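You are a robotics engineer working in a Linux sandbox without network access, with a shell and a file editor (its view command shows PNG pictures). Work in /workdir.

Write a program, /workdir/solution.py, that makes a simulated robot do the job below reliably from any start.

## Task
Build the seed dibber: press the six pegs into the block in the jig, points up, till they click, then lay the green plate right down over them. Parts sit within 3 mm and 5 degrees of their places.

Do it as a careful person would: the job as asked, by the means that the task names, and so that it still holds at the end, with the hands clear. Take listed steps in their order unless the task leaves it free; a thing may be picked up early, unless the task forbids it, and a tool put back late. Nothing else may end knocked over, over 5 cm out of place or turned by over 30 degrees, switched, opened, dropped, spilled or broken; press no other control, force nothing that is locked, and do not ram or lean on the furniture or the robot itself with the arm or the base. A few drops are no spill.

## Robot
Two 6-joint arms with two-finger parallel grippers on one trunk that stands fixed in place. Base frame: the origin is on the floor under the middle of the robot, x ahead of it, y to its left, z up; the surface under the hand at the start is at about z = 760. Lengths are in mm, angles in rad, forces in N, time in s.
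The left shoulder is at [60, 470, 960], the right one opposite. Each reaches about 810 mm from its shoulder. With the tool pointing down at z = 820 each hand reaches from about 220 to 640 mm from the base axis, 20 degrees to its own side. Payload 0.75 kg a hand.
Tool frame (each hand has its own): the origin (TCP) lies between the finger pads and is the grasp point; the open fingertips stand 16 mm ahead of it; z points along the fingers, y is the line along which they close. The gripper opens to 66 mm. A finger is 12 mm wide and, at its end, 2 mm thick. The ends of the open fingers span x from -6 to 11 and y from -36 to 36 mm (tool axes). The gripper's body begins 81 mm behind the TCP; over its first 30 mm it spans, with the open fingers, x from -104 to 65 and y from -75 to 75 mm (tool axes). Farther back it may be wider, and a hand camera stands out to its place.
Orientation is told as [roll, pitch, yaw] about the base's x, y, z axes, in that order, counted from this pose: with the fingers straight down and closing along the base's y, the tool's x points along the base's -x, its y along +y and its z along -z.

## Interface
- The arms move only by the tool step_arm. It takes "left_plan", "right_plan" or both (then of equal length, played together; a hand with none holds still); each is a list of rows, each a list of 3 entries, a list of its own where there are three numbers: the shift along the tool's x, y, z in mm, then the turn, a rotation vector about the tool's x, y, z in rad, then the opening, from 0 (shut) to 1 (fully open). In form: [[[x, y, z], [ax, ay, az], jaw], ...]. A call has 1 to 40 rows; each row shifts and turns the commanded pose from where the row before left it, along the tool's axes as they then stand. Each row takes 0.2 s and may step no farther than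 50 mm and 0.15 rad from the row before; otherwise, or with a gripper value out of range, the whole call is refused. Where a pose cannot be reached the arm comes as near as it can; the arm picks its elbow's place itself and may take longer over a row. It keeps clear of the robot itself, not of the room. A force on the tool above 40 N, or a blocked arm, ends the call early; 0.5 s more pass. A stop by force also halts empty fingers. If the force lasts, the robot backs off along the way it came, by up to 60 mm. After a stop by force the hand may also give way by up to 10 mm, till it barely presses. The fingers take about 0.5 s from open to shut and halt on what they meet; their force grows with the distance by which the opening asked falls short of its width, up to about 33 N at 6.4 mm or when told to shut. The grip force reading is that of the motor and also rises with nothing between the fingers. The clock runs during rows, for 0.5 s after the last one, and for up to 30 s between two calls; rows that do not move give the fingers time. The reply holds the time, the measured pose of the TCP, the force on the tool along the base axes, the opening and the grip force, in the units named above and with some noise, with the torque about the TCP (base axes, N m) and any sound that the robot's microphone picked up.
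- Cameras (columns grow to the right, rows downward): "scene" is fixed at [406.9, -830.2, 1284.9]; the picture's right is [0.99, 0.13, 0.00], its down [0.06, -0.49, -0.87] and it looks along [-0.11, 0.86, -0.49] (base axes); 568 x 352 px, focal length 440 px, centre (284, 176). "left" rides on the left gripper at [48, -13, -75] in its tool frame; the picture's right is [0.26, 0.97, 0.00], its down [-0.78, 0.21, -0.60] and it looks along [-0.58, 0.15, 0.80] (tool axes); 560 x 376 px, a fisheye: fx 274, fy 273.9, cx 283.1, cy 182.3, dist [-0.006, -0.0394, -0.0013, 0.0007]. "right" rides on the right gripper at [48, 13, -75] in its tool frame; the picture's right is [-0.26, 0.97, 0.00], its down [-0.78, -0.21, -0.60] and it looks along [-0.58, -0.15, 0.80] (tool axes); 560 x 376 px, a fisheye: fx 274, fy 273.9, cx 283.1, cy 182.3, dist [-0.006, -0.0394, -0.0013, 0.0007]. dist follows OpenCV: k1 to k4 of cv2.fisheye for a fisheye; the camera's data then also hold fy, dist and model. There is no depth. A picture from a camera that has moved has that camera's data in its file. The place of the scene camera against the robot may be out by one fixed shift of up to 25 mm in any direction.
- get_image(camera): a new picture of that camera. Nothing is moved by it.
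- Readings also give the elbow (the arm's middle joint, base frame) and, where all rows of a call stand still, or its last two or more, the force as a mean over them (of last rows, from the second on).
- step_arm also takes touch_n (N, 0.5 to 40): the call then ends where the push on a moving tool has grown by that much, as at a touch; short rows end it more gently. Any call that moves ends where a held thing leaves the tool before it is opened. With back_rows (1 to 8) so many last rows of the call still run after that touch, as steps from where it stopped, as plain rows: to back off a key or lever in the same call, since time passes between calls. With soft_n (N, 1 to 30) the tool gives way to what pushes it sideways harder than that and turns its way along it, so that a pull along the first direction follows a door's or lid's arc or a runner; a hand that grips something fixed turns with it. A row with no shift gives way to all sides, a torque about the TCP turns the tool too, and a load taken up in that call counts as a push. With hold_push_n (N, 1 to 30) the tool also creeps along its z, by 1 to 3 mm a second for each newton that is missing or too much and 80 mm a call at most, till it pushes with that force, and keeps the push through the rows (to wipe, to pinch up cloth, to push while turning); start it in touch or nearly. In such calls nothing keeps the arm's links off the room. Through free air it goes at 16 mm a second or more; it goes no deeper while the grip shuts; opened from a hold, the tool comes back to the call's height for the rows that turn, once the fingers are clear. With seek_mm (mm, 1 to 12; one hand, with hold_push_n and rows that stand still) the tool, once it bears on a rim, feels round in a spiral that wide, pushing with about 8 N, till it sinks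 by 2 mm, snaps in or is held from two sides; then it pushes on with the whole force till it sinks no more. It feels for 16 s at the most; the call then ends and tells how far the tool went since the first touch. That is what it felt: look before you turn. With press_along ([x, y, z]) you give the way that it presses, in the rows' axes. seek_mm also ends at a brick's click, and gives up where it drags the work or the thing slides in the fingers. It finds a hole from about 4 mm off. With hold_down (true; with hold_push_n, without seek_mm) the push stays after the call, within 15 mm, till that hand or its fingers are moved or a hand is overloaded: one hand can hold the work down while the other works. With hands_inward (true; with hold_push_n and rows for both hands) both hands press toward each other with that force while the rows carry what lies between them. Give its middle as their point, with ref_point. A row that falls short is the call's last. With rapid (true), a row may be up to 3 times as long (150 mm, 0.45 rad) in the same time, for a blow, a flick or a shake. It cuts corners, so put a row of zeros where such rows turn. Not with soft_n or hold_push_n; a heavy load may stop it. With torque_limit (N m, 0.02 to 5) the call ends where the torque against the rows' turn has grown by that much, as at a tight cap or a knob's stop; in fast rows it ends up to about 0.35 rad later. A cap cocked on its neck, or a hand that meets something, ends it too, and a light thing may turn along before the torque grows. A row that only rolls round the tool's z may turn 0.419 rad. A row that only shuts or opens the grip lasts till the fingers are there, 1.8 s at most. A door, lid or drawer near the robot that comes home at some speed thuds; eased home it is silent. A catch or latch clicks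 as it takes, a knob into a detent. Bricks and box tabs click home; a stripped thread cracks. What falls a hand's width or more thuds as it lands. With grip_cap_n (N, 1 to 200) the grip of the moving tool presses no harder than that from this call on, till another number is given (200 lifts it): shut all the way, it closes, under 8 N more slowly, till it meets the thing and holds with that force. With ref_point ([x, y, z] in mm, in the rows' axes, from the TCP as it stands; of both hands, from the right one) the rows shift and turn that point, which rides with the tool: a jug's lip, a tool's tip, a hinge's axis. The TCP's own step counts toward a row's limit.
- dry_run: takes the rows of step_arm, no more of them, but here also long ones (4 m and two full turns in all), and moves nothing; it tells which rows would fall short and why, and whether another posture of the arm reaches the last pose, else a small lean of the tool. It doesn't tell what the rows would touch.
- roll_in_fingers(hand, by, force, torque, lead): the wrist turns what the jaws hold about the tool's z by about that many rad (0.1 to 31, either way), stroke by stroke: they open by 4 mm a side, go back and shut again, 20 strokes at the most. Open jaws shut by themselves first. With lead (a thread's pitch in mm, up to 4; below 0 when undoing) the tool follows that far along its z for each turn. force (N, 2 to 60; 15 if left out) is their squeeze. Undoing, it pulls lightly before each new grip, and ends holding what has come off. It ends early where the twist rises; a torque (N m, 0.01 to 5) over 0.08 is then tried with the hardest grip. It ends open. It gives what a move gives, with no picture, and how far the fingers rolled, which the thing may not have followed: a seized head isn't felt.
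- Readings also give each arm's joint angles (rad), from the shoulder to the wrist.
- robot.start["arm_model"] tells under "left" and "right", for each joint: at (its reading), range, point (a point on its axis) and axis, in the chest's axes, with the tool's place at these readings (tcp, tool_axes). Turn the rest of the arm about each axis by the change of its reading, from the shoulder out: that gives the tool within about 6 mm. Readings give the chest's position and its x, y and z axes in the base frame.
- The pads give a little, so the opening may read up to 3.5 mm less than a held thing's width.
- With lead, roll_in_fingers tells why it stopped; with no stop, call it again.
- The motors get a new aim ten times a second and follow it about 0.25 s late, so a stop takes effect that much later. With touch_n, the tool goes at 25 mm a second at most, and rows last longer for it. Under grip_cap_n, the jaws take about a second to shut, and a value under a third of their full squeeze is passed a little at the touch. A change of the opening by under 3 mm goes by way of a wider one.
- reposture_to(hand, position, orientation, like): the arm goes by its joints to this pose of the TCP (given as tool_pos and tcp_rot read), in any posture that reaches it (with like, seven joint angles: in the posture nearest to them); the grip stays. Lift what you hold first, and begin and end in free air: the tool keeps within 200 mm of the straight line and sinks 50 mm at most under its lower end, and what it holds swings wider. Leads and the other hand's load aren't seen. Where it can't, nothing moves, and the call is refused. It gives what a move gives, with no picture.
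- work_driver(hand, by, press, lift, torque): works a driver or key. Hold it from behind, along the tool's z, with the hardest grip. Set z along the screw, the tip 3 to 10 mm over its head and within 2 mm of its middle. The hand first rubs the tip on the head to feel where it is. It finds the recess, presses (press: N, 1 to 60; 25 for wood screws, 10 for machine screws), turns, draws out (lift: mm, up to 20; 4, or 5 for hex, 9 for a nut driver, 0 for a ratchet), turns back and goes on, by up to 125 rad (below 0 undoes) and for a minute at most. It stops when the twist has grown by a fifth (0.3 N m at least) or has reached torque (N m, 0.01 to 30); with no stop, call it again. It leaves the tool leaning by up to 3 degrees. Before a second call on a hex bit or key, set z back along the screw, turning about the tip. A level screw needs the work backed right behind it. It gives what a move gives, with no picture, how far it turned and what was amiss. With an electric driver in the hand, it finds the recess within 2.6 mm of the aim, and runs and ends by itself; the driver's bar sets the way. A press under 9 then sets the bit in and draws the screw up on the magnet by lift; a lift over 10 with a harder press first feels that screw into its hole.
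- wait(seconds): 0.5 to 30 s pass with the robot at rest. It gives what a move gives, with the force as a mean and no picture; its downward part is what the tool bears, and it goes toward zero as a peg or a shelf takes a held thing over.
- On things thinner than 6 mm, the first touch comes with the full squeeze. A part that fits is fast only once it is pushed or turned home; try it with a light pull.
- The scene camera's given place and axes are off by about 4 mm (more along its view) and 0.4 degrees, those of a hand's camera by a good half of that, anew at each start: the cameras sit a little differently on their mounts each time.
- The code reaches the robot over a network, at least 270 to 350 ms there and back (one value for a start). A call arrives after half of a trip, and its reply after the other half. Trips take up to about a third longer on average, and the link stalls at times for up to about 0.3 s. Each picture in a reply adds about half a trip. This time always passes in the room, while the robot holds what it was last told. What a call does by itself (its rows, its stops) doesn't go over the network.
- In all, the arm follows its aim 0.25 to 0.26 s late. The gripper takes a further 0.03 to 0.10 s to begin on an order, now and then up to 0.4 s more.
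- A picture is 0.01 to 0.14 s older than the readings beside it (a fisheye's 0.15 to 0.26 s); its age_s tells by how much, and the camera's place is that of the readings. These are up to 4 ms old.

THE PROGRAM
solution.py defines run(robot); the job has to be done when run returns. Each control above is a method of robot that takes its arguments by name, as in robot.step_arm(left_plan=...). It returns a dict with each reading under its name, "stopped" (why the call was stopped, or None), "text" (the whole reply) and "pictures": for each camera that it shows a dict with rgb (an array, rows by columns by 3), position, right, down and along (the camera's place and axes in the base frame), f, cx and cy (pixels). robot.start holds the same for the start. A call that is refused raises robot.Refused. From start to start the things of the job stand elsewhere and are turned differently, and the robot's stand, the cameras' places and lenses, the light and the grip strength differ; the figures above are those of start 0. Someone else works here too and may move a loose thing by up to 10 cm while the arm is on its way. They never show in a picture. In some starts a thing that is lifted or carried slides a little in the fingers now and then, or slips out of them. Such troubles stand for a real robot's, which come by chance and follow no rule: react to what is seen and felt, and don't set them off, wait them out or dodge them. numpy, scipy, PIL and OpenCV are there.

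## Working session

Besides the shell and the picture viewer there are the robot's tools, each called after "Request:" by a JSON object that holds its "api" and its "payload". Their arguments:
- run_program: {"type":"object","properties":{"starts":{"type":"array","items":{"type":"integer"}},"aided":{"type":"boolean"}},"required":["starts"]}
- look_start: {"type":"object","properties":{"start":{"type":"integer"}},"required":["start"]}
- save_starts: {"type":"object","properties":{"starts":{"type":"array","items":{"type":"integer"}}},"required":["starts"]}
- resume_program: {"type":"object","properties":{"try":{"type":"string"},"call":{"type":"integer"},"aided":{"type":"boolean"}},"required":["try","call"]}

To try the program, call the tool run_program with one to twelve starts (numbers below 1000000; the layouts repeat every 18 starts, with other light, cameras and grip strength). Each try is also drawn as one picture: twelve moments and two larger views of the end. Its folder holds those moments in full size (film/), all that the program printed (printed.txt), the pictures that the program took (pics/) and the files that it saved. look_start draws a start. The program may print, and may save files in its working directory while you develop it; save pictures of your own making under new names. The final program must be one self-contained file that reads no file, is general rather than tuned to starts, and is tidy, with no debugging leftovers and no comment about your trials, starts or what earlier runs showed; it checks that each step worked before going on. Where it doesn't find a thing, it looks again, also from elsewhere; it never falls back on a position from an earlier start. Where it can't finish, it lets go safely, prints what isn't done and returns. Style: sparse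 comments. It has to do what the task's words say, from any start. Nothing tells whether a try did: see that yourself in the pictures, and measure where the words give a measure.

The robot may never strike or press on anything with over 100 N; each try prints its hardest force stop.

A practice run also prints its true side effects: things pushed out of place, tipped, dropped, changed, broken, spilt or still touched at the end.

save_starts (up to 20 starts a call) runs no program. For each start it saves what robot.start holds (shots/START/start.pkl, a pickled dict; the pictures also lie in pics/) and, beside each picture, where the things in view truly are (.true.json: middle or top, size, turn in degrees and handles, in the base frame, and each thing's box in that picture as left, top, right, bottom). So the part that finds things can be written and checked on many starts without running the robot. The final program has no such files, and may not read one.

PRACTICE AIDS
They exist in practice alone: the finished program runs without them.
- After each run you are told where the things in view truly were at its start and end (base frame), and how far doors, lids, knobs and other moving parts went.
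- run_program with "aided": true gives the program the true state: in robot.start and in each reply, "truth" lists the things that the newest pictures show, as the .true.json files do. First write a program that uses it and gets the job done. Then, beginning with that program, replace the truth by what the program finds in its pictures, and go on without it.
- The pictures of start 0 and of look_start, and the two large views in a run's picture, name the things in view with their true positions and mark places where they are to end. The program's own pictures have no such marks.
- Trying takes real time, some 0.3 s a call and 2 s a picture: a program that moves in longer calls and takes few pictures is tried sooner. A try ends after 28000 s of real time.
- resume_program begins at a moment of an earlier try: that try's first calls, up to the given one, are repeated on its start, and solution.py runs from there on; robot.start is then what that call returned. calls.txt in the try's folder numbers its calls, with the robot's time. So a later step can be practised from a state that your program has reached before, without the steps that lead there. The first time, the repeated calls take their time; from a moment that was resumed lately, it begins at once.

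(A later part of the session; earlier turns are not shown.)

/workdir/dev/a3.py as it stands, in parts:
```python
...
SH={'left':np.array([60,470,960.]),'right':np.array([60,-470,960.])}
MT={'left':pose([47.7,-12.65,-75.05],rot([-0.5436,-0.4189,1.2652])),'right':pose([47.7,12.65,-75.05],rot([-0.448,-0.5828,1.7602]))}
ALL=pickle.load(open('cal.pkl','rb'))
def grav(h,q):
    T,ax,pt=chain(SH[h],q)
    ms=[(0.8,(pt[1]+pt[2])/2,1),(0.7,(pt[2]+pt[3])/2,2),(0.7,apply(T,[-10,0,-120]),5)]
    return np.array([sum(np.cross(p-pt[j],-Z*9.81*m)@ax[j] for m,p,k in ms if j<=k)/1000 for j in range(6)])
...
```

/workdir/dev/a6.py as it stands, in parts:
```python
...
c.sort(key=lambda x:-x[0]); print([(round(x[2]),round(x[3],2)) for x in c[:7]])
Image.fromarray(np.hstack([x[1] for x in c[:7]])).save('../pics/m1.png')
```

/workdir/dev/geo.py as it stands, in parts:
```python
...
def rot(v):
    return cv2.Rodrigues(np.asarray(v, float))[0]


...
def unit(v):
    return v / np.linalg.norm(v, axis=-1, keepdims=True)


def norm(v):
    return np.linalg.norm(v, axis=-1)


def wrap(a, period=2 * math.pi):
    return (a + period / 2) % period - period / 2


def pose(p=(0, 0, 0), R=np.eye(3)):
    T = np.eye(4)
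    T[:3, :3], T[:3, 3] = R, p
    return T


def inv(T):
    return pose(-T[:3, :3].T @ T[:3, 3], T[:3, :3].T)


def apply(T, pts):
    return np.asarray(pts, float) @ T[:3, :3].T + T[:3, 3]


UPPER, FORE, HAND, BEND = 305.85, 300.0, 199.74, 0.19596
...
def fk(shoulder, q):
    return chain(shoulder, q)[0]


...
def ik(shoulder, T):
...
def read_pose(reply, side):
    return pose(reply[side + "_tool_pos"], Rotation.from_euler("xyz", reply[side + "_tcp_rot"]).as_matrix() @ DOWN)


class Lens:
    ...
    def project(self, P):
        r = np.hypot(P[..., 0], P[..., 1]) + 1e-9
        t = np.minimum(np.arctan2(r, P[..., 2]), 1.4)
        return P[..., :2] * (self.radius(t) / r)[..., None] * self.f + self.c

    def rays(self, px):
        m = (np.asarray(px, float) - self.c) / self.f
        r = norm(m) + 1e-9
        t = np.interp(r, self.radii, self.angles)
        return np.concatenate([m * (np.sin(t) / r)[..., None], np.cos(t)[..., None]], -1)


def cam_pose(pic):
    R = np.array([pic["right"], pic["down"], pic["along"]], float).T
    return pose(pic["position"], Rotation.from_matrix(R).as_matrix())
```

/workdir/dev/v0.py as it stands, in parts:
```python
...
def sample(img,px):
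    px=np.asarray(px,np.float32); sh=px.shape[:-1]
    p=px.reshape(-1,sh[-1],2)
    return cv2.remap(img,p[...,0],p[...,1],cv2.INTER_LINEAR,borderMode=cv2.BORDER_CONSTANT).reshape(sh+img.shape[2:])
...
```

View /workdir/pics/m1.png

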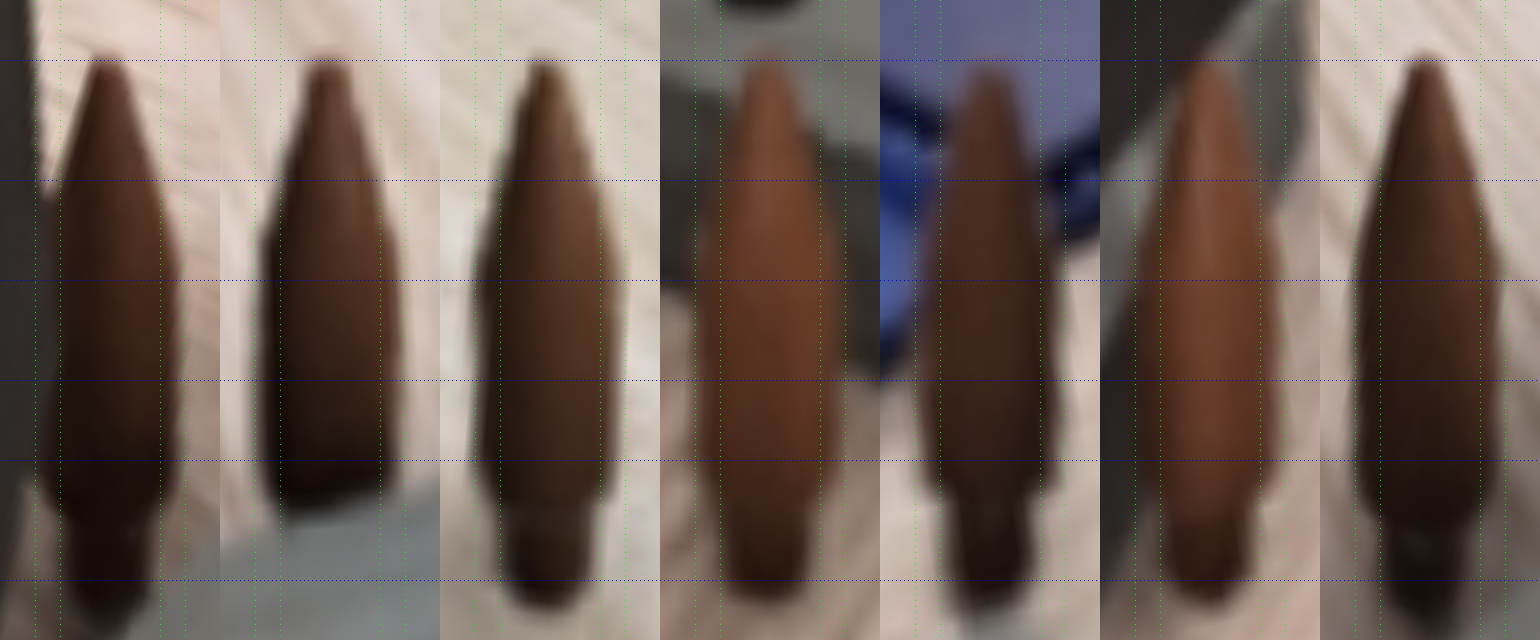

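```bash
cd /workdir/dev; cat > a7.py <<'E'
from a3 import *
D=[]
for st in list(range(18)):
    s=pickle.load(open(f'../shots/{st}/start.pkl','rb'))
    for h in SH: D.append([st,h,[(s['pictures'][h],s[h+'_grip_width'])]])
for st in (4,10,20):
    s,L=pickle.load(open(f'../runs/003_start{st}/log.pkl','rb'))
    for H in SH:
        a=[(g['pictures'][h],r[h+'_grip_width']) for h,T,r,g in L if h==H]
        D.append([st,H,[(x[0],66) for x in a if x[1]>60][:5]+[(x[0],26.4) for x in a if 20<x[1]<60]])
lens=Lens(D[0][2][0][0])
def lines(p):
    xa,xb,ka,kb,g,t,kt,gk=p
    return np.array([[(xa,g,16),(xa-ka*30,g+gk*30,-14)],[(xb,g,16),(xa,g,16)],[(xb+kb*30,g+t+kt*30,-14),(xb,g+t,16)]])
def pts(p,w):
    P=[];T=[];S=[]
    for s in(-1,1):
        for (a,b),n in zip(lines(p),(10,4,10)):
            for u in np.linspace(0,1,n+4)[2:-2]:
                P.append((a+(b-a)*u+[0,w/2,0])*[1,s,1]);T.append(unit(b-a)*[1,s,1]*s)
    return np.array(P),np.array(T)
def proj(p,m,h,w):
    P,T=pts(p,w); Ci=inv(pose(m[:3])@MT[h]@pose(R=rot(m[3:]/1000)))
    u=lens.project(apply(Ci,P)); t=unit(lens.project(apply(Ci,P+T))-u); return u,np.c_[t[:,1],-t[:,0]]
p=np.array([-2,7,0.33,0.35,0.5,1.5,0.3,0]); M=np.zeros((len(D),6))
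for it,rad in enumerate((12,8,4,3)):
    obs=[]
    for i,(st,h,ps) in enumerate(D):
        for pic,w in ps:
            if w>60:w=66
            u,n=proj(p,M[i],h,w); s=np.arange(-rad,rad+.01,.25); g=pic['rgb'].astype(np.float32).max(2)
            pr=sample(g,u[:,None]-n[:,None]*s[:,None]); d=np.gradient(pr,axis=1); k=(np.gradient(np.log(pr+20),axis=1)).argmax(1)
            ww=np.maximum(d-0.4*d.max(1,keepdims=True),0)*(np.abs(s-s[k][:,None])<2.5)+1e-9; off=(ww*s).sum(1)/ww.sum(1)
            ok=(pr[:,-1]>pr[:,0]+70)&(pr[:,0]<60); obs.append((i,w,u-n*off[:,None],ok))
    def f(x):
        out=[(x[8:].reshape(-1,6)/[2,2,2,4,4,4]*.2).ravel(),[(x[6]-.3)*5]]
        for i,w,e,ok in obs:
            u,n=proj(x[:8],x[8+6*i:14+6*i],D[i][1],w); out.append(((u-e)*n).sum(1)*ok)
        return np.concatenate(out)
    import scipy.sparse as sp
    x0=np.r_[p,M.ravel()]; S=sp.lil_matrix((len(f(x0)),len(x0))); S[:,:8]=1
    for j in range(M.size): S[j,8+j]=1
    for k,o in enumerate(obs): S[M.size+1+48*k:M.size+49+48*k,8+6*o[0]:14+6*o[0]]=1
    r=least_squares(f,x0,jac_sparsity=S,loss='soft_l1',f_scale=0.3,x_scale='jac',max_nfev=25); p=r.x[:8];M=r.x[8:].reshape(-1,6)
    print(p.round(3).tolist(),np.median(np.abs(r.fun[r.fun!=0])))
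print(M[0::2].mean(0),M[1::2].mean(0),M.std(0))
for i in (8,9,20,21,36,37,38,39,40,41): print(D[i][:2],M[i],MT[D[i][1]][:3,:3].T@M[i,:3])
print(lines(p))
E
time python3 a7.py
```

```text
[-1.488, 8.074, 0.367, 0.207, -0.239, 2.464, 0.405, 0.103] 0.12852849492039548
[-1.783, 7.99, 0.358, 0.207, 0.022, 2.065, 0.41, 0.098] 0.13189216042901766
[-1.699, 8.07, 0.351, 0.206, -0.019, 1.979, 0.415, 0.095] 0.11960821523347118
[-1.404, 8.279, 0.354, 0.203, -0.168, 2.123, 0.423, 0.096] 0.1137461329094551
[-0.14  0.64 -0.27 -0.14  4.23 -0.66] [-0.16 -0.07 -0.03 -0.96 -0.77 -0.65] [1.75 1.21 2.4  2.29 3.64 2.27]
[4, 'left'] [-0.13  0.78 -0.35  0.27  3.08  0.69] [ 0.72  0.47 -0.08]
[4, 'right'] [-3.42  0.21  2.97 -0.35 -1.02  0.04] [1.08 0.83 4.32]
[10, 'left'] [-0.45 -0.8   1.61  1.86  3.45 -3.98] [-0.88 -0.77  1.43]
[10, 'right'] [ 0.07  0.67  2.31 -1.22 -1.03 -1.14] [ 0.63 -1.57  1.71]
[4, 'left'] [-0.06  0.85 -0.43 -0.12  2.76  1.26] [ 0.8   0.48 -0.18]
[4, 'right'] [-3.69  0.76  3.01  0.83 -6.95 -1.54] [1.69 0.91 4.42]
[10, 'left'] [-0.4  -1.04  1.54  0.9   5.43 -4.11] [-1.11 -0.82  1.31]
[10, 'right'] [ 0.22  0.44  2.37 -2.26  1.17 -1.57] [ 0.37 -1.67  1.7 ]
[20, 'left'] [-1.75  1.76  0.43  3.61 10.1  -1.04] [1.26 1.46 1.62]
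[20, 'right'] [-2.88 -1.11  5.85  3.37  0.44 -3.71] [-0.33 -1.03  6.53]
[[[ -1.4   -0.17  16.  ]
  [-12.01   2.7  -14.  ]]

 [[  8.28  -0.17  16.  ]
  [ -1.4   -0.17  16.  ]]

 [[ 14.38  14.63 -14.  ]
  [  8.28   1.96  16.  ]]]
real	1m8.001s
user	1m7.918s
sys	0m0.132s
```

```bash
cd /workdir/dev; cat > a8.py <<'E'
from a3 import *
for st in ALL:
    W,obs,xx=ALL[st]
    s,L=pickle.load(open(f'../runs/003_start{st}/log.pkl','rb')); lens=Lens(s['pictures']['left'])
    for h in SH:
        O=[o for o in obs if o[1]==h]
        Q=[ik(SH[h],o[2]@inv(MT[h])) for o in O]; G=[grav(h,q) for q in Q]
        DQ=[q-ik(SH[h],read_pose(L[o[0]-1][2] if o[0] else s,h)) for o,q in zip(O,Q)]
        F={'g':lambda q,g,dq:g,'sg':lambda q,g,dq:np.tanh(g/0.1),'dq':lambda q,g,dq:np.tanh(dq/0.02),'q':lambda q,g,dq:q,'s':lambda q,g,dq:np.sin(q),'c':lambda q,g,dq:np.cos(q),'s2':lambda q,g,dq:np.sin(2*q),'c2':lambda q,g,dq:np.cos(2*q)}
        def res(x,mode):
            out=[x[:6]/30*.3,x[6:9]/2*.3,x[9:12]/4*.3,x[12:]/10*.3]
            for n,(o,q,g,dq) in enumerate(zip(O,Q,G,DQ)):
                e=x[:6]+sum(x[12+6*i:18+6*i]*F[m](q,g,dq) for i,m in enumerate(mode))
                C=fk(SH[h],q+e/1000)@MT[h]@pose(x[6:9],rot(x[9:12]/1000))
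                out.append((lens.project(apply(inv(C),W[o[4][:,0].astype(int)]))-o[4][:,1:3]).ravel())
            return np.concatenate(out)
        print(st,h,end=' ')
        for mode in (['q'],['s','c'],['g','q'],['g','s','c'],['g','s2','c2'],['g','s','c','sg'],['g','s','c','dq']):
            n=12+6*len(mode); r=least_squares(res,np.zeros(n),args=(mode,)); print('+'.join(mode),np.std(r.fun[n:]).round(2),end=' | ')
        print();print(r.x[12:].reshape(-1,6).round(1))
E
time python3 a8.py
```

```text
4 left q 0.27 | s+c 0.27 | g+q 0.26 | g+s+c 0.26 | g+s2+c2 0.26 | g+s+c+sg 0.26 | g+s+c+dq 0.23 | 
[[ 0.  -0.9 -5.6  5.7 -1.4  3.9]
 [ 0.8 -0.6  4.2  5.2 -0.6  0.6]
 [-2.1 -0.7  2.   3.1 -3.4 -0.4]
 [-0.1  0.  -0.2 -0.6 -0.1  1.2]]
4 right q 0.34 | s+c 0.31 | g+q 0.32 | g+s+c 0.25 | g+s2+c2 0.25 | g+s+c+sg 0.25 | g+s+c+dq 0.24 | 
[[ -0.   -4.    6.1 -22.6   5.9   1.3]
 [ -7.3  12.1   2.4  -7.5  10.5   0.6]
 [ -7.1  -2.    1.9   7.3   3.3   0.3]
 [ -0.1   0.    0.2   0.1   0.2   0.3]]
10 left q 0.51 | s+c 0.47 | g+q 0.41 | g+s+c 0.38 | g+s2+c2 0.39 | g+s+c+sg 0.35 | g+s+c+dq 0.31 | 
[[  0.   -5.   -6.3   5.1  13.8  -3.3]
 [ 14.7  11.4   8.1  -7.1 -12.2  -0.5]
 [-10.2  -6.   12.    5.6  -5.2  -2. ]
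 [ -0.4  -0.   -0.8   0.4  -1.2   0.1]]
10 right q 0.19 | s+c 0.17 | g+q 0.17 | g+s+c 0.16 | g+s2+c2 0.17 | g+s+c+sg 0.15 | g+s+c+dq 0.15 | 
[[ -0.   -1.    1.4 -10.4  -0.9  -3.9]
 [ -3.5   3.7  -0.8  -6.1  -2.1   0.3]
 [ -4.7  -0.8   1.9   7.6   1.8   1.8]
 [ -0.1  -0.   -0.1  -0.   -0.1   0.3]]
20 left q 0.23 | s+c 0.22 | g+q 0.19 | g+s+c 0.18 | g+s2+c2 0.17 | g+s+c+sg 0.17 | g+s+c+dq 0.14 | 
[[  0.    3.7   0.4  -7.5 -15.1  -1.3]
 [  2.9  -6.8  -1.2   0.4   1.    1. ]
 [ -5.   10.3  -7.8   6.    0.3  -0.8]
 [  0.6   0.   -0.2   1.4  -0.6  -0.9]]
20 right q 0.25 | s+c 0.21 | g+q 0.22 | g+s+c 0.2 | g+s2+c2 0.19 | g+s+c+sg 0.19 | g+s+c+dq 0.17 | 
[[ 0.  -0.1  2.7  9.2  6.3 -2.6]
 [ 7.6  6.9 -0.9 -3.9 -2.3  0. ]
 [ 4.4 -0.8 -1.4 -5.5  2.2  0.9]
 [ 0.1 -0.3 -0.1 -0.7  0.5  0. ]]
real	0m26.054s
user	0m43.513s
sys	0m0.144s
```

```bash
cd /workdir/dev
cat > calib.py <<'E'


TABLE = 760.0
SIDES = ("left", "right")
MOUNT = {"left": pose([47.7, -12.65, -75.05], rot([-0.5436, -0.4189, 1.2652])),
         "right": pose([47.7, 12.65, -75.05], rot([-0.448, -0.5828, 1.7602]))}
FINGER_EDGES = np.array([[(-1.4, -0.17, 16), (-12.0, 2.7, -14)], [(8.28, -0.17, 16), (-1.4, -0.17, 16)],
                         [(14.38, 14.63, -14), (8.28, 1.96, 16)]])


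class Board:
    """A flat part with two rows of three holes."""

    def __init__(self, name, index, size, top, pitch, bore):
        self.name, self.size, self.top, self.bore = name, np.array(size, float), TABLE + top, bore
        self.holes = np.array([[i * pitch[0], j * pitch[1] / 2, 0] for i in (-1, 0, 1) for j in (-1, 1)], float)
        self.slot = slice(3 * index, 3 * index + 3)

    def contrast(self, img):
        return np.maximum(img[..., 1] - img[..., 0], 0) + 5 if self is PLATE else img[..., 1]

    def coloured(self, c):
        r, g, b = np.moveaxis(c, -1, 0)
        if self is BLOCK:
            return (r > 110) & (b < 0.8 * r) & (g > 0.6 * r) & (b < 0.87 * g)
        if self is PLATE:
            return (g > 1.2 * r + 5) & (g > 1.15 * b)
        return (g > 45) & (r < 1.17 * g) & (r > 0.75 * g) & (abs(b - g) < 0.22 * g)


BLOCK = Board("block", 0, (128, 64, 30), 30, (40, 36), 5.0)
RACK = Board("rack", 1, (126, 84, 26), 26, (42, 42), 5.9)
PLATE = Board("plate", 2, (120, 59, 10), 28, (40, 36), 7.9)
BOARDS = (BLOCK, RACK, PLATE)


def sample(img, px):
    px = np.asarray(px, np.float32)
    flat = px.reshape(-1, px.shape[-2], 2)
    return cv2.remap(img, flat[..., 0], flat[..., 1], cv2.INTER_LINEAR).reshape(px.shape[:-1] + img.shape[2:])


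def circle(n):
    t = np.arange(n) * 2 * math.pi / n
    return np.c_[np.cos(t), np.sin(t), np.zeros(n)]


def edge_offsets(profiles, steps):
    slope = np.gradient(profiles, axis=1)
    near = abs(steps - steps[slope.argmax(1), None]) < 2.6
    weight = np.maximum(slope - 0.4 * slope.max(1, keepdims=True), 0) * near + 1e-9
    return weight @ steps / weight.sum(1)


def rigid_fit(a, b):
    p, q = (a - a.mean(0))[:, :2], (b - b.mean(0))[:, :2]
    R = rot(Z * math.atan2((p[:, 0] * q[:, 1] - p[:, 1] * q[:, 0]).sum(), (p * q).sum()))
    return pose(b.mean(0) - R @ a.mean(0), R)


def heading(T):
    return math.atan2(T[1, 0], T[0, 0])


def derivative(f, x, step=1e-3):
    y = f(x)
    return y, np.array([f(x + d) - y for d in np.eye(len(x)) * step]).T / step


class View:
    def __init__(self, side, pic, q, opening):
        self.side, self.q, self.opening = side, q, opening
        self.img = pic["rgb"].astype(np.float32)
        self.smooth = cv2.GaussianBlur(self.img, (0, 0), 0.8)
        self.lens = Lens(pic)
        self.cam = cam_pose(pic)
        self.tool = None
        self.marks, self.finger_marks, self.cache = [], None, {}

    def pixels(self, pts):
        return self.lens.project(apply(inv(self.cam), pts))

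    def on_plane(self, px, origin, normal=Z):
        d = self.lens.rays(px) @ self.cam[:3, :3].T
        return self.cam[:3, 3] + d * ((origin - self.cam[:3, 3]) @ normal / np.minimum(d @ normal, -1e-3))[..., None]

    def spots(self, board):
        """Pixels of the round dark spots that are ringed by the board's colour."""
        key = board is PLATE
        if key not in self.cache:
            self.cache[key] = found = []
            g = board.contrast(self.smooth)
            for size, level in ((17, 0.55), (55, 0.55), (55, 0.33)):
                dark = g < level * cv2.morphologyEx(g, cv2.MORPH_CLOSE, np.ones((size, size), np.uint8))
                for c in cv2.findContours(dark.astype(np.uint8), cv2.RETR_LIST, cv2.CHAIN_APPROX_NONE)[0]:
                    area = cv2.contourArea(c)
                    if not 12 < area < 3000 or len(c) < 8:
                        continue
                    mid, axes, turn = cv2.fitEllipse(c)
                    oval = abs(area - math.pi * axes[0] * axes[1] / 4) < 0.1 * area and axes[0] > 0.35 * axes[1]
                    if oval and all(norm(p - mid) > 4 for p, _ in found):
                        ring = circle(24) * [axes[0] * 0.55 + 2, axes[1] * 0.55 + 2, 0] @ rot(-Z * math.radians(turn))
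                        found.append((np.array(mid), np.median(sample(self.smooth, ring[:, :2] + mid), 0)))
        return np.array([p for p, colour in self.cache[key] if board.coloured(colour)]).reshape(-1, 2)

    def hole(self, board, centre, R=np.eye(3)):
        """The exact middle of a hole near centre, or None if its rim isn't seen clearly."""
        img, ring, radius = board.contrast(self.img), circle(32), board.bore
        steps = np.arange(-3.5, 3.6, 0.25)
        for _ in range(4):
            px = self.pixels(centre + radius * ring @ R.T)
            along = np.roll(px, -1, 0) - np.roll(px, 1, 0)
            out = unit(np.c_[-along[:, 1], along[:, 0]] + 1e-9)
            profiles = sample(img, px[:, None] + out[:, None] * steps[:, None])
            bright = profiles[:, 14:].max(1)
            clear = bright - profiles[:, 2] > 0.3 * np.median(bright)
            if clear.sum() < 28:
                return None
            edge = self.on_plane(px + out * edge_offsets(profiles, steps)[:, None], centre, R[:, 2])
            A, b = (ring + Z)[clear], norm(edge - centre)[clear]
            x = np.linalg.lstsq(A, b, rcond=None)[0]
            centre, radius = centre + R[:, :2] @ x[:2], x[2]
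            if abs(radius - board.bore) > 2:
                return None
        return centre if -0.9 < radius - board.bore < 0.45 and np.std(A @ x - b) < 0.3 else None

    def holes(self, board):
        guesses = self.on_plane(self.spots(board), Z * board.top)
        found = [self.hole(board, c) for c in guesses if norm(c - self.cam[:3, 3]) < 480]
        return np.array([c for c in found if c is not None]).reshape(-1, 3)

    def face_score(self, board, T, holes):
        """How well the colour round the given holes fills the board's face at T."""
        colour = np.median(sample(self.smooth, self.pixels(holes[:, None] + circle(8) * (board.bore + 2))), (0, 1))
        face = np.array([[u, v, 0] for u in np.linspace(-0.45, 0.45, 13) for v in np.linspace(-0.42, 0.42, 7)])
        face = face * board.size
        face = face[norm(face[:, None] - board.holes).min(1) > board.bore + 3]
        seen = sample(self.smooth, self.pixels(apply(T, face)))
        like = board.coloured(seen) & (abs(np.log((seen[:, 1] + 1) / colour[1])) < 0.3)
        return like.mean() - 2 * (~like & (seen[:, 2] > 1.15 * colour[2])).mean()

    def find_board(self, board, holes, tolerance):
        fits = {}
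        for i, j in itertools.combinations(range(len(holes)), 2):
            for a, b in itertools.permutations(range(6), 2):
                if a < 3 and abs(norm(holes[i] - holes[j]) - norm(board.holes[a] - board.holes[b])) < 2 * tolerance:
                    gaps = norm(apply(rigid_fit(board.holes[[a, b]], holes[[i, j]]), board.holes)[:, None] - holes)
                    match = np.where(gaps.min(1) < tolerance, gaps.argmin(1), -1)
                    hit = match >= 0
                    if hit.sum() >= 3 and tuple(match) not in fits and tuple(match[::-1]) not in fits:
                        T = rigid_fit(board.holes[hit], holes[match[hit]])
                        face = self.face_score(board, T, holes[match[hit]])
                        fits[tuple(match)] = (0.2 * hit.sum() + face, T)
        ranked = sorted(fits.values(), key=lambda f: -f[0])
        if ranked and ranked[0][0] > 1.25 and (len(ranked) == 1 or ranked[0][0] > ranked[1][0] + 0.25):
            return ranked[0][1]
        return None


class Calibration:
    """Joint errors, camera mounts and board places, estimated together from holes and fingertips in the pictures."""

    ARM_SPREAD = np.r_[15, 15, 15, 40, 30, 50, 0.1, 2, 4, 15, 12, 4, [8] * 12, 2.5, 2.5, 3, 4, 4, 4, 2]
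    PLAY = np.array([0.8, 0.8, 1.2, 2.0, 2.0, 3.0])

    def __init__(self, shoulders):
        self.shoulders = shoulders
        n = len(self.ARM_SPREAD)
        self.slots = {side: slice(9 + i * n, 9 + (i + 1) * n) for i, side in enumerate(SIDES)}
        self.x, self.prior = np.zeros(9 + 2 * n), np.zeros(9 + 2 * n)
        self.cov = np.diag(np.r_[[50] * 9, self.ARM_SPREAD, self.ARM_SPREAD] ** 2)
        self.known, self.pending, self.settled = set(), [], False

    def place(self, board, x=None):
        p = (self.x if x is None else x)[board.slot]
        return pose([p[0], p[1], board.top], rot(Z * p[2] / 50))

    def tool(self, side, q, x=None):
        p = (self.x if x is None else x)[self.slots[side]]
        fore, bent = q[1] + q[2], math.sin(q[4])
        wrist = 0.55 * (math.sin(fore) * math.cos(q[4]) * math.cos(q[3]) + math.cos(fore) * bent)
        elbow = 3.1 * math.sin(fore) + wrist
        load = [0, elbow + 5.4 * math.sin(q[1] + BEND) - 7, elbow - 3, -0.55 * math.sin(fore) * bent * math.sin(q[3]),
                wrist, 0]
        error = p[:6] + p[6:12] * load + p[12:18] * np.sin(q) + p[18:24] * np.cos(q)
        return fk(self.shoulders[side] + Z * p[30], q + error / 1000)

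    def mount(self, side, x=None):
        p = (self.x if x is None else x)[self.slots[side]]
        return MOUNT[side] @ pose(p[24:27], rot(p[27:30] / 1000))

    def joints(self, side, T):
        """Motor angles that truly put the tool at T."""
        shoulder = self.shoulders[side]
        q = want = ik(shoulder, T)
        for _ in range(3):
            got = None if q is None else ik(shoulder, self.tool(side, q))
            if got is None:
                return None
            q = q + wrap(want - got)
        return q

    def residuals(self, view, x, play):
        mount = self.mount(view.side, x)
        out = [np.zeros(0)]
        if view.marks:
            places = {board: self.place(board, x) for board in {m[0] for m in view.marks}}
            pts = [apply(places[board], board.holes[i]) for board, i, _ in view.marks]
            cam = self.tool(view.side, view.q + play / 1000, x) @ mount
            out.append((view.lens.project(apply(inv(cam), pts)) - [m[2] for m in view.marks]).ravel() / 0.15)
        if view.finger_marks:
            pts, px, normals = view.finger_marks
            out.append(((view.lens.project(apply(inv(mount), pts)) - px) * normals).sum(1) / 1.2)
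        return np.concatenate(out)

    def solve(self, views, rounds):
        x, plays, prior_info = self.x.copy(), [np.zeros(6) for _ in views], np.linalg.inv(self.cov)
        for k in range(rounds):
            H, g, steps = prior_info.copy(), prior_info @ (self.prior - x), []
            for view, play in zip(views, plays):
                used = np.r_[0:9, self.slots[view.side]]

                def errors(d):
                    moved = x.copy()
                    moved[used] += d[6:]
                    return self.residuals(view, moved, play + d[:6])
                r, J = derivative(errors, np.zeros(6 + len(used)))
                weight = 1 / np.sqrt(1 + (r / 2) ** 2) if k > 1 else np.ones(len(r))
                r, P, J = r * weight, J[:, :6] * weight[:, None], J[:, 6:] * weight[:, None]
                r = r - P @ play
                W = np.linalg.inv(np.eye(len(r)) + P * self.PLAY ** 2 @ P.T)
                H[np.ix_(used, used)] += J.T @ W @ J
                g[used] -= J.T @ W @ r
                steps.append((used, r, J, (P * self.PLAY ** 2).T @ W))
            dx = np.linalg.solve(H, g)
            x = x + dx
            plays = [-gain @ (r + J @ dx[used]) for used, r, J, gain in steps]
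        return x, np.linalg.inv(H), plays

    def locate(self, view, play=0):
        view.tool = self.tool(view.side, view.q + play / 1000)
        view.cam = view.tool @ self.mount(view.side)

    def loosen(self, board, spread, T=None):
        if T is not None:
            self.x[board.slot] = self.prior[board.slot] = T[0, 3], T[1, 3], heading(T) * 50
        self.cov[board.slot, board.slot] += np.eye(3) * spread ** 2

    def mark_fingers(self, view):
        pts, along = [], []
        for sign in (-1, 1):
            for (a, b), n in zip(FINGER_EDGES, (8, 4, 8)):
                for u in np.linspace(0, 1, n + 4)[2:-2]:
                    pts.append((a + (b - a) * u + Y * view.opening / 2) * [1, sign, 1])
                    along.append(unit(b - a) * [sign, 1, sign])
        pts, to_cam = np.array(pts), inv(self.mount(view.side))
        px = view.lens.project(apply(to_cam, pts))
        t = unit(view.lens.project(apply(to_cam, pts + along)) - px)
        out = np.c_[-t[:, 1], t[:, 0]]
        reach = 4 if any(v.side == view.side for v in self.pending) else 15
        steps = np.arange(-reach, reach + 0.1, 0.25)
        profiles = sample(view.img.max(2), px[:, None] + out[:, None] * steps[:, None])
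        offset = edge_offsets(profiles, steps)
        edge = px + out * offset[:, None]
        inner, outer = (sample(view.smooth, edge + out * d) for d in (-3, 3))
        clear = (inner.max(1) < 65) & (np.ptp(inner, axis=1) < 14) & (outer.max(1) > inner.max(1) + 70)
        clear &= abs(offset) < reach - 1.5
        if clear.sum() > 10:
            view.finger_marks = pts[clear], edge[clear], out[clear]

    def mark_holes(self, view, board):
        holes = view.holes(board)
        if not len(holes):
            return
        trusted = self.settled or sum(v.side == view.side and len(v.marks) > 4 for v in self.pending) > 2
        tolerance = 2.5 if self.settled else 5.0

        def pairs(T):
            gaps = norm(apply(T, board.holes)[:, None] - holes)
            return [(board, i, view.pixels(holes[gaps[i].argmin()])) for i in range(6) if gaps[i].min() < tolerance]
        old = self.place(board)
        marks = pairs(old) if trusted and board in self.known else []
        T = view.find_board(board, holes, tolerance) if len(marks) < len(holes) else None
        if T is not None and len(pairs(T)) > len(marks):
            if T[:3, 0] @ old[:3, 0] < 0:
                T = T @ pose(R=rot(Z * math.pi))
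            if trusted or board not in self.known or norm(T[:3, 3] - old[:3, 3]) > 70:
                for v in self.pending:
                    v.marks = [m for m in v.marks if m[0] is not board]
                self.loosen(board, 50, T)
                self.known.add(board)
            marks = pairs(T)
        view.marks += marks

    def add(self, view, boards=BOARDS):
        self.locate(view)
        for board in boards:
            self.mark_holes(view, board)
        if not self.settled:
            self.mark_fingers(view)
        self.pending.append(view)
        self.x, cov, plays = self.solve(self.pending, 4)
        for v, play in zip(self.pending, plays):
            self.locate(v, play)
        self.posterior = cov
        if self.settled:
            self.settle()

    def settle(self):
        self.prior, self.cov, self.pending, self.settled = self.x.copy(), self.posterior, [], True
E
cat > t1.py <<'E'
import pickle,time
exec(open('geo.py').read()+open('calib.py').read())
np.set_printoptions(precision=2,suppress=True,linewidth=180)
SH={'left':np.array([60,470,960.]),'right':np.array([60,-470,960.])}
def mk(h,pic,w=66): return View(h,pic,ik(SH[h],cam_pose(pic)@inv(MOUNT[h])),w)
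if __name__=='__main__':
  for st in range(18):
    s=pickle.load(open(f'../shots/{st}/start.pkl','rb')); cal=Calibration(SH); t=time.time(); o=[]
    for h in ('right','left'):
        v=mk(h,s['pictures'][h]); cal.add(v); o.append([(len(v.spots(b)),len(v.holes(b)),sum(m[0] is b for m in v.marks)) for b in BOARDS])
    print(st,o,cal.x[:9].round(),round(time.time()-t,1))
  for st in (4,10,20):
    s,L=pickle.load(open(f'../runs/003_start{st}/log.pkl','rb')); cal=Calibration(SH); t=time.time()
    for h in ('right','left'): cal.add(mk(h,s['pictures'][h]))
    for h,T,r,g in L[::-4]: cal.add(mk(h,g['pictures'][h],r[h+'_grip_width']))
    print(time.time()-t,[len(v.marks) for v in cal.pending],cal.x[:9]);cal.settle(); E=[];t=time.time()
    for h,T,r,g in L[::2]:
        v=mk(h,g['pictures'][h],r[h+'_grip_width']); cal.locate(v); c=v.cam; x=cal.x.copy(); cal.add(v); c,v.cam=v.cam,c
        if v.marks: E.append(max(norm(v.on_plane(px,Z*b.top)-apply(cal.place(b,x),b.holes[i])) for b,i,px in v.marks))
    print(np.array(E),time.time()-t,cal.x[:9])
E
export OMP_NUM_THREADS=1; python3 t1.py
```

```text
0 [[(1, 1, 0), (7, 0, 0), (3, 0, 0)], [(0, 0, 0), (13, 4, 4), (0, 0, 0)]] [  0.   0.   0. 467. 193.   6.   0.   0.   0.] 0.1
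1 [[(8, 6, 6), (7, 3, 3), (6, 6, 6)], [(5, 5, 5), (10, 5, 5), (1, 1, 0)]] [ 414. -101.  -80.  356.   60.   29.  374. -260.  -66.] 0.3
2 [[(8, 6, 6), (9, 1, 0), (6, 0, 0)], [(1, 0, 0), (12, 4, 4), (0, 0, 0)]] [ 411. -147.  -77.  351.   19.    9.    0.    0.    0.] 0.2
3 [[(9, 6, 6), (7, 2, 0), (6, 6, 6)], [(4, 4, 4), (10, 3, 3), (0, 0, 0)]] [ 418. -103.  -78.  359.   63.    5.  416. -306.   72.] 0.2
4 [[(4, 4, 4), (11, 4, 0), (6, 0, 0)], [(1, 1, 0), (11, 6, 6), (0, 0, 0)]] [ 467. -199.   77.  438.    1.    1.    0.    0.    0.] 0.2
5 [[(4, 4, 4), (8, 0, 0), (6, 0, 0)], [(5, 4, 4), (9, 5, 5), (0, 0, 0)]] [ 421. -146.   79.  385.   44.    0.    0.    0.    0.] 0.2
6 [[(6, 6, 6), (5, 1, 0), (3, 2, 0)], [(2, 2, 0), (10, 3, 3), (0, 0, 0)]] [ 416. -152.   78.  342.   84.   -0.    0.    0.    0.] 0.2
7 [[(6, 6, 6), (11, 4, 0), (6, 5, 3)], [(6, 4, 4), (9, 4, 4), (0, 0, 0)]] [ 421. -102.  -78.  384.   88.    1.  412. -352.  -77.] 0.2
8 [[(5, 4, 4), (11, 3, 0), (5, 2, 0)], [(0, 0, 0), (12, 2, 0), (0, 0, 0)]] [412. -94. -75.   0.   0.   0.   0.   0.   0.] 0.2
9 [[(9, 6, 6), (3, 2, 0), (6, 4, 4)], [(0, 0, 0), (12, 4, 4), (0, 0, 0)]] [ 407.  -46.  -74.  388.  142.   -1.  464. -275.  -75.] 0.2
10 [[(6, 6, 6), (11, 6, 6), (6, 6, 6)], [(4, 4, 4), (15, 6, 6), (1, 0, 0)]] [ 419. -101.   76.  393.   91.   -2.  303. -291.   58.] 0.3
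11 [[(5, 5, 5), (12, 1, 0), (6, 6, 6)], [(6, 4, 0), (11, 4, 4), (2, 0, 0)]] [ 415. -104.  -78.  387.  106.    8.  314. -228.   67.] 0.2
12 [[(8, 6, 6), (7, 2, 0), (6, 4, 5)], [(4, 4, 0), (11, 4, 4), (0, 0, 0)]] [ 413.  -95.  -76.  392.  110.    2.  486. -264.   72.] 0.2
13 [[(6, 4, 4), (12, 4, 4), (6, 6, 6)], [(1, 0, 0), (11, 5, 5), (0, 0, 0)]] [ 465. -198.  -78.  426.   -9.    1.  354. -365.   62.] 0.2
14 [[(3, 3, 3), (2, 1, 0), (0, 0, 0)], [(7, 6, 6), (6, 5, 5), (1, 0, 0)]] [ 406. -152.   78.  355.   19.    9.    0.    0.    0.] 0.2
15 [[(4, 2, 0), (11, 3, 0), (6, 5, 6)], [(4, 4, 4), (14, 5, 5), (0, 0, 0)]] [ 444. -113.   73.  463.   40.  -10.  470. -306.  -66.] 0.2
16 [[(9, 6, 6), (8, 4, 4), (6, 4, 3)], [(7, 5, 5), (9, 4, 4), (0, 0, 0)]] [ 416. -102.   79.  399.   64.   -4.  380. -323.   49.] 0.2
17 [[(3, 3, 3), (11, 4, 3), (6, 6, 6)], [(1, 1, 0), (13, 4, 4), (0, 0, 0)]] [ 412. -100.   78.  403.   63.    6.  289. -281.   67.] 0.2
3.7943663597106934 [4, 6, 0, 9, 4, 4, 5, 6, 2, 9, 5, 5, 3, 2, 9, 5] [ 464.24 -200.76   78.1   430.97  -10.32   -0.52  400.07 -412.34  -74.92]
[0.05 0.26 0.16 1.32 0.5  0.31 0.29 0.67 0.76 0.54 0.54 0.45 0.75 0.57 0.7  1.27 1.06 1.35 0.58 1.19 0.76 0.42 0.5  0.61 1.21 1.32 1.   1.05] 1.5914885997772217 [ 464.36 -201.24   78.09  431.02  -10.84   -0.49  400.22 -412.88  -74.91]
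4.639114141464233 [18, 10, 6, 5, 6, 3, 11, 2, 9, 4, 4, 5, 6, 9, 13, 6] [ 418.71 -100.88   78.23  384.78   89.57   -0.38  309.01 -295.63   59.35]
[0.7  0.24 0.29 0.34 0.28 0.38 0.78 0.33 1.12 0.28 0.9  0.49 0.26 0.81 0.45 0.37 2.4  0.64 0.74 1.82 0.86 0.81 1.94 0.25 0.94 0.26 0.7  0.4 ] 1.7616448402404785 [ 418.04 -100.81   78.21  384.23   89.52   -0.36  308.19 -295.51   59.27]
4.2680909633636475 [5, 6, 5, 5, 4, 3, 4, 8, 4, 6, 9, 3, 3, 4, 10, 5] [ 416.77 -147.21  -78.43  348.89   16.22    9.35  355.86 -380.86   45.16]
[1.41 0.47 1.28 1.04 1.6  0.36 3.1  0.27 1.62 0.32 1.13 0.31 0.58 0.38 1.18 0.45 0.16 0.8  0.87 0.77 0.62 0.53 0.75 1.   0.98 0.37 0.71 0.9 ] 1.654130220413208 [ 416.25 -148.2   -78.54  348.63   15.31    9.23  354.49 -381.11   45.05]
```

```bash
cd /workdir/dev; cat > t2.py <<'E'
exec(open('t1.py').read().split("if __name__")[0])
import json
from PIL import Image
tiles=[]
for st in range(18):
    s=pickle.load(open(f'../shots/{st}/start.pkl','rb')); cal=Calibration(SH); V=[mk(h,s['pictures'][h]) for h in ('right','left')]
    for v in V: cal.add(v)
    for v in V:
        g=np.stack(np.meshgrid(np.arange(260,520,10),np.arange(-400,300,10),[760]),-1).reshape(-1,3); c=sample(v.smooth,v.pixels(g)); c=c[(c.min(1)>120)&(c[:,2]>0.7*c[:,0])]
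        print(np.median(c,0).round(),end=' ')
    v=V[0]; G=v.on_plane(v.spots(PLATE),Z*788)
    src=open('calib.py').read(); ns=dict(globals()); exec(src.replace("return centre if -0.9 < radius - board.bore < 0.45 and np.std(A @ x - b) < 0.3 else None","return (round(float(radius),1),round(float(np.std(A@x-b)),2))"),ns)
    print(st,[ns['View'].hole(v,PLATE,c) for c in G])
    v=V[1]; r,g,b=np.moveaxis(v.smooth/np.median(c,0)*np.median(c),-1,0)
    k=np.clip((np.log((r+3)/(g+3))-0.2)/0.5,0,1)
    t=np.hstack([v.img[:230,60:330].astype(np.uint8),cv2.applyColorMap((k*255).astype(np.uint8),cv2.COLORMAP_JET)[:230,60:330,::-1]]); tiles.append(t)
Image.fromarray(np.vstack([np.hstack(tiles[i:i+3]) for i in range(0,15,3)])).save('../pics/m1.png')
E
export OMP_NUM_THREADS=1; python3 t2.py
```

```text
[195. 171. 156.] [195. 176. 162.] 0 [(6.4, 0.35), (6.6, 0.41), (6.2, 0.14)]
[228. 216. 196.] [218. 203. 185.] 1 [(7.7, 0.23), (7.7, 0.11), (7.7, 0.19), (7.8, 0.12), (7.7, 0.1), (7.7, 0.08)]
[220. 205. 181.] [231. 208. 183.] 2 [(7.0, 0.36), (7.2, 0.31), (6.8, 0.43), (6.8, 0.11), (6.6, 0.15), (6.7, 0.12)]
[228. 209. 176.] [219. 209. 189.] 3 [(7.4, 0.28), (7.6, 0.28), (7.6, 0.2), (7.4, 0.19), (7.4, 0.14), (7.6, 0.12)]
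[212. 206. 192.] [201. 195. 183.] 4 [(6.7, 0.41), (6.6, 0.28), (6.8, 0.36), (6.7, 0.18), (6.7, 0.18), (6.9, 0.23)]
[197. 181. 167.] [197. 177. 161.] 5 [(6.8, 0.56), (7.2, 0.47), (6.8, 0.43), (6.6, 0.23), (6.5, 0.22), (6.6, 0.19)]
[215. 205. 198.] [238. 220. 207.] 6 [(7.4, 0.13), (7.2, 0.39), (7.4, 0.15)]
[241. 230. 218.] [213. 199. 178.] 7 [(7.1, 0.33), (7.2, 0.22), (7.2, 0.31), (7.2, 0.2), (7.2, 0.14), (7.3, 0.14)]
[214. 203. 194.] [227. 211. 201.] 8 [(6.6, 0.39), (7.1, 0.3), (7.0, 0.29), (7.1, 0.21), (7.0, 0.14)]
[196. 188. 183.] [234. 229. 231.] 9 [None, (7.4, 0.24), (7.4, 0.27), None, (7.4, 0.1), (7.6, 0.1)]
[213. 190. 175.] [225. 208. 196.] 10 [(7.6, 0.16), (7.5, 0.25), (7.4, 0.3), (7.3, 0.2), (7.4, 0.08), (7.4, 0.16)]
[214. 204. 194.] [206. 192. 179.] 11 [(7.4, 0.24), (7.3, 0.3), (7.3, 0.28), (7.3, 0.15), (7.3, 0.14), (7.3, 0.14)]
[193. 180. 163.] [189. 178. 162.] 12 [(7.2, 0.31), (7.3, 0.29), (7.3, 0.37), (7.4, 0.19), (7.4, 0.17), (7.4, 0.19)]
[246. 225. 197.] [253. 244. 221.] 13 [(7.5, 0.27), (7.4, 0.22), (7.5, 0.22), (7.3, 0.15), (7.3, 0.11), (7.5, 0.1)]
[200. 185. 171.] [206. 183. 165.] 14 []
[219. 213. 204.] [213. 199. 184.] 15 [(7.4, 0.28), (7.5, 0.3), (7.6, 0.15), (7.5, 0.2), (7.6, 0.21), (7.8, 0.18)]
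[231. 204. 178.] [211. 187. 164.] 16 [(7.4, 0.31), (7.6, 0.29), (7.2, 0.39), (7.4, 0.09), (7.2, 0.13), (7.3, 0.13)]
[207. 198. 188.] [252. 239. 220.] 17 [(7.2, 0.29), (7.2, 0.17), (7.3, 0.21), (7.1, 0.16), (7.0, 0.14), (7.2, 0.14)]
```

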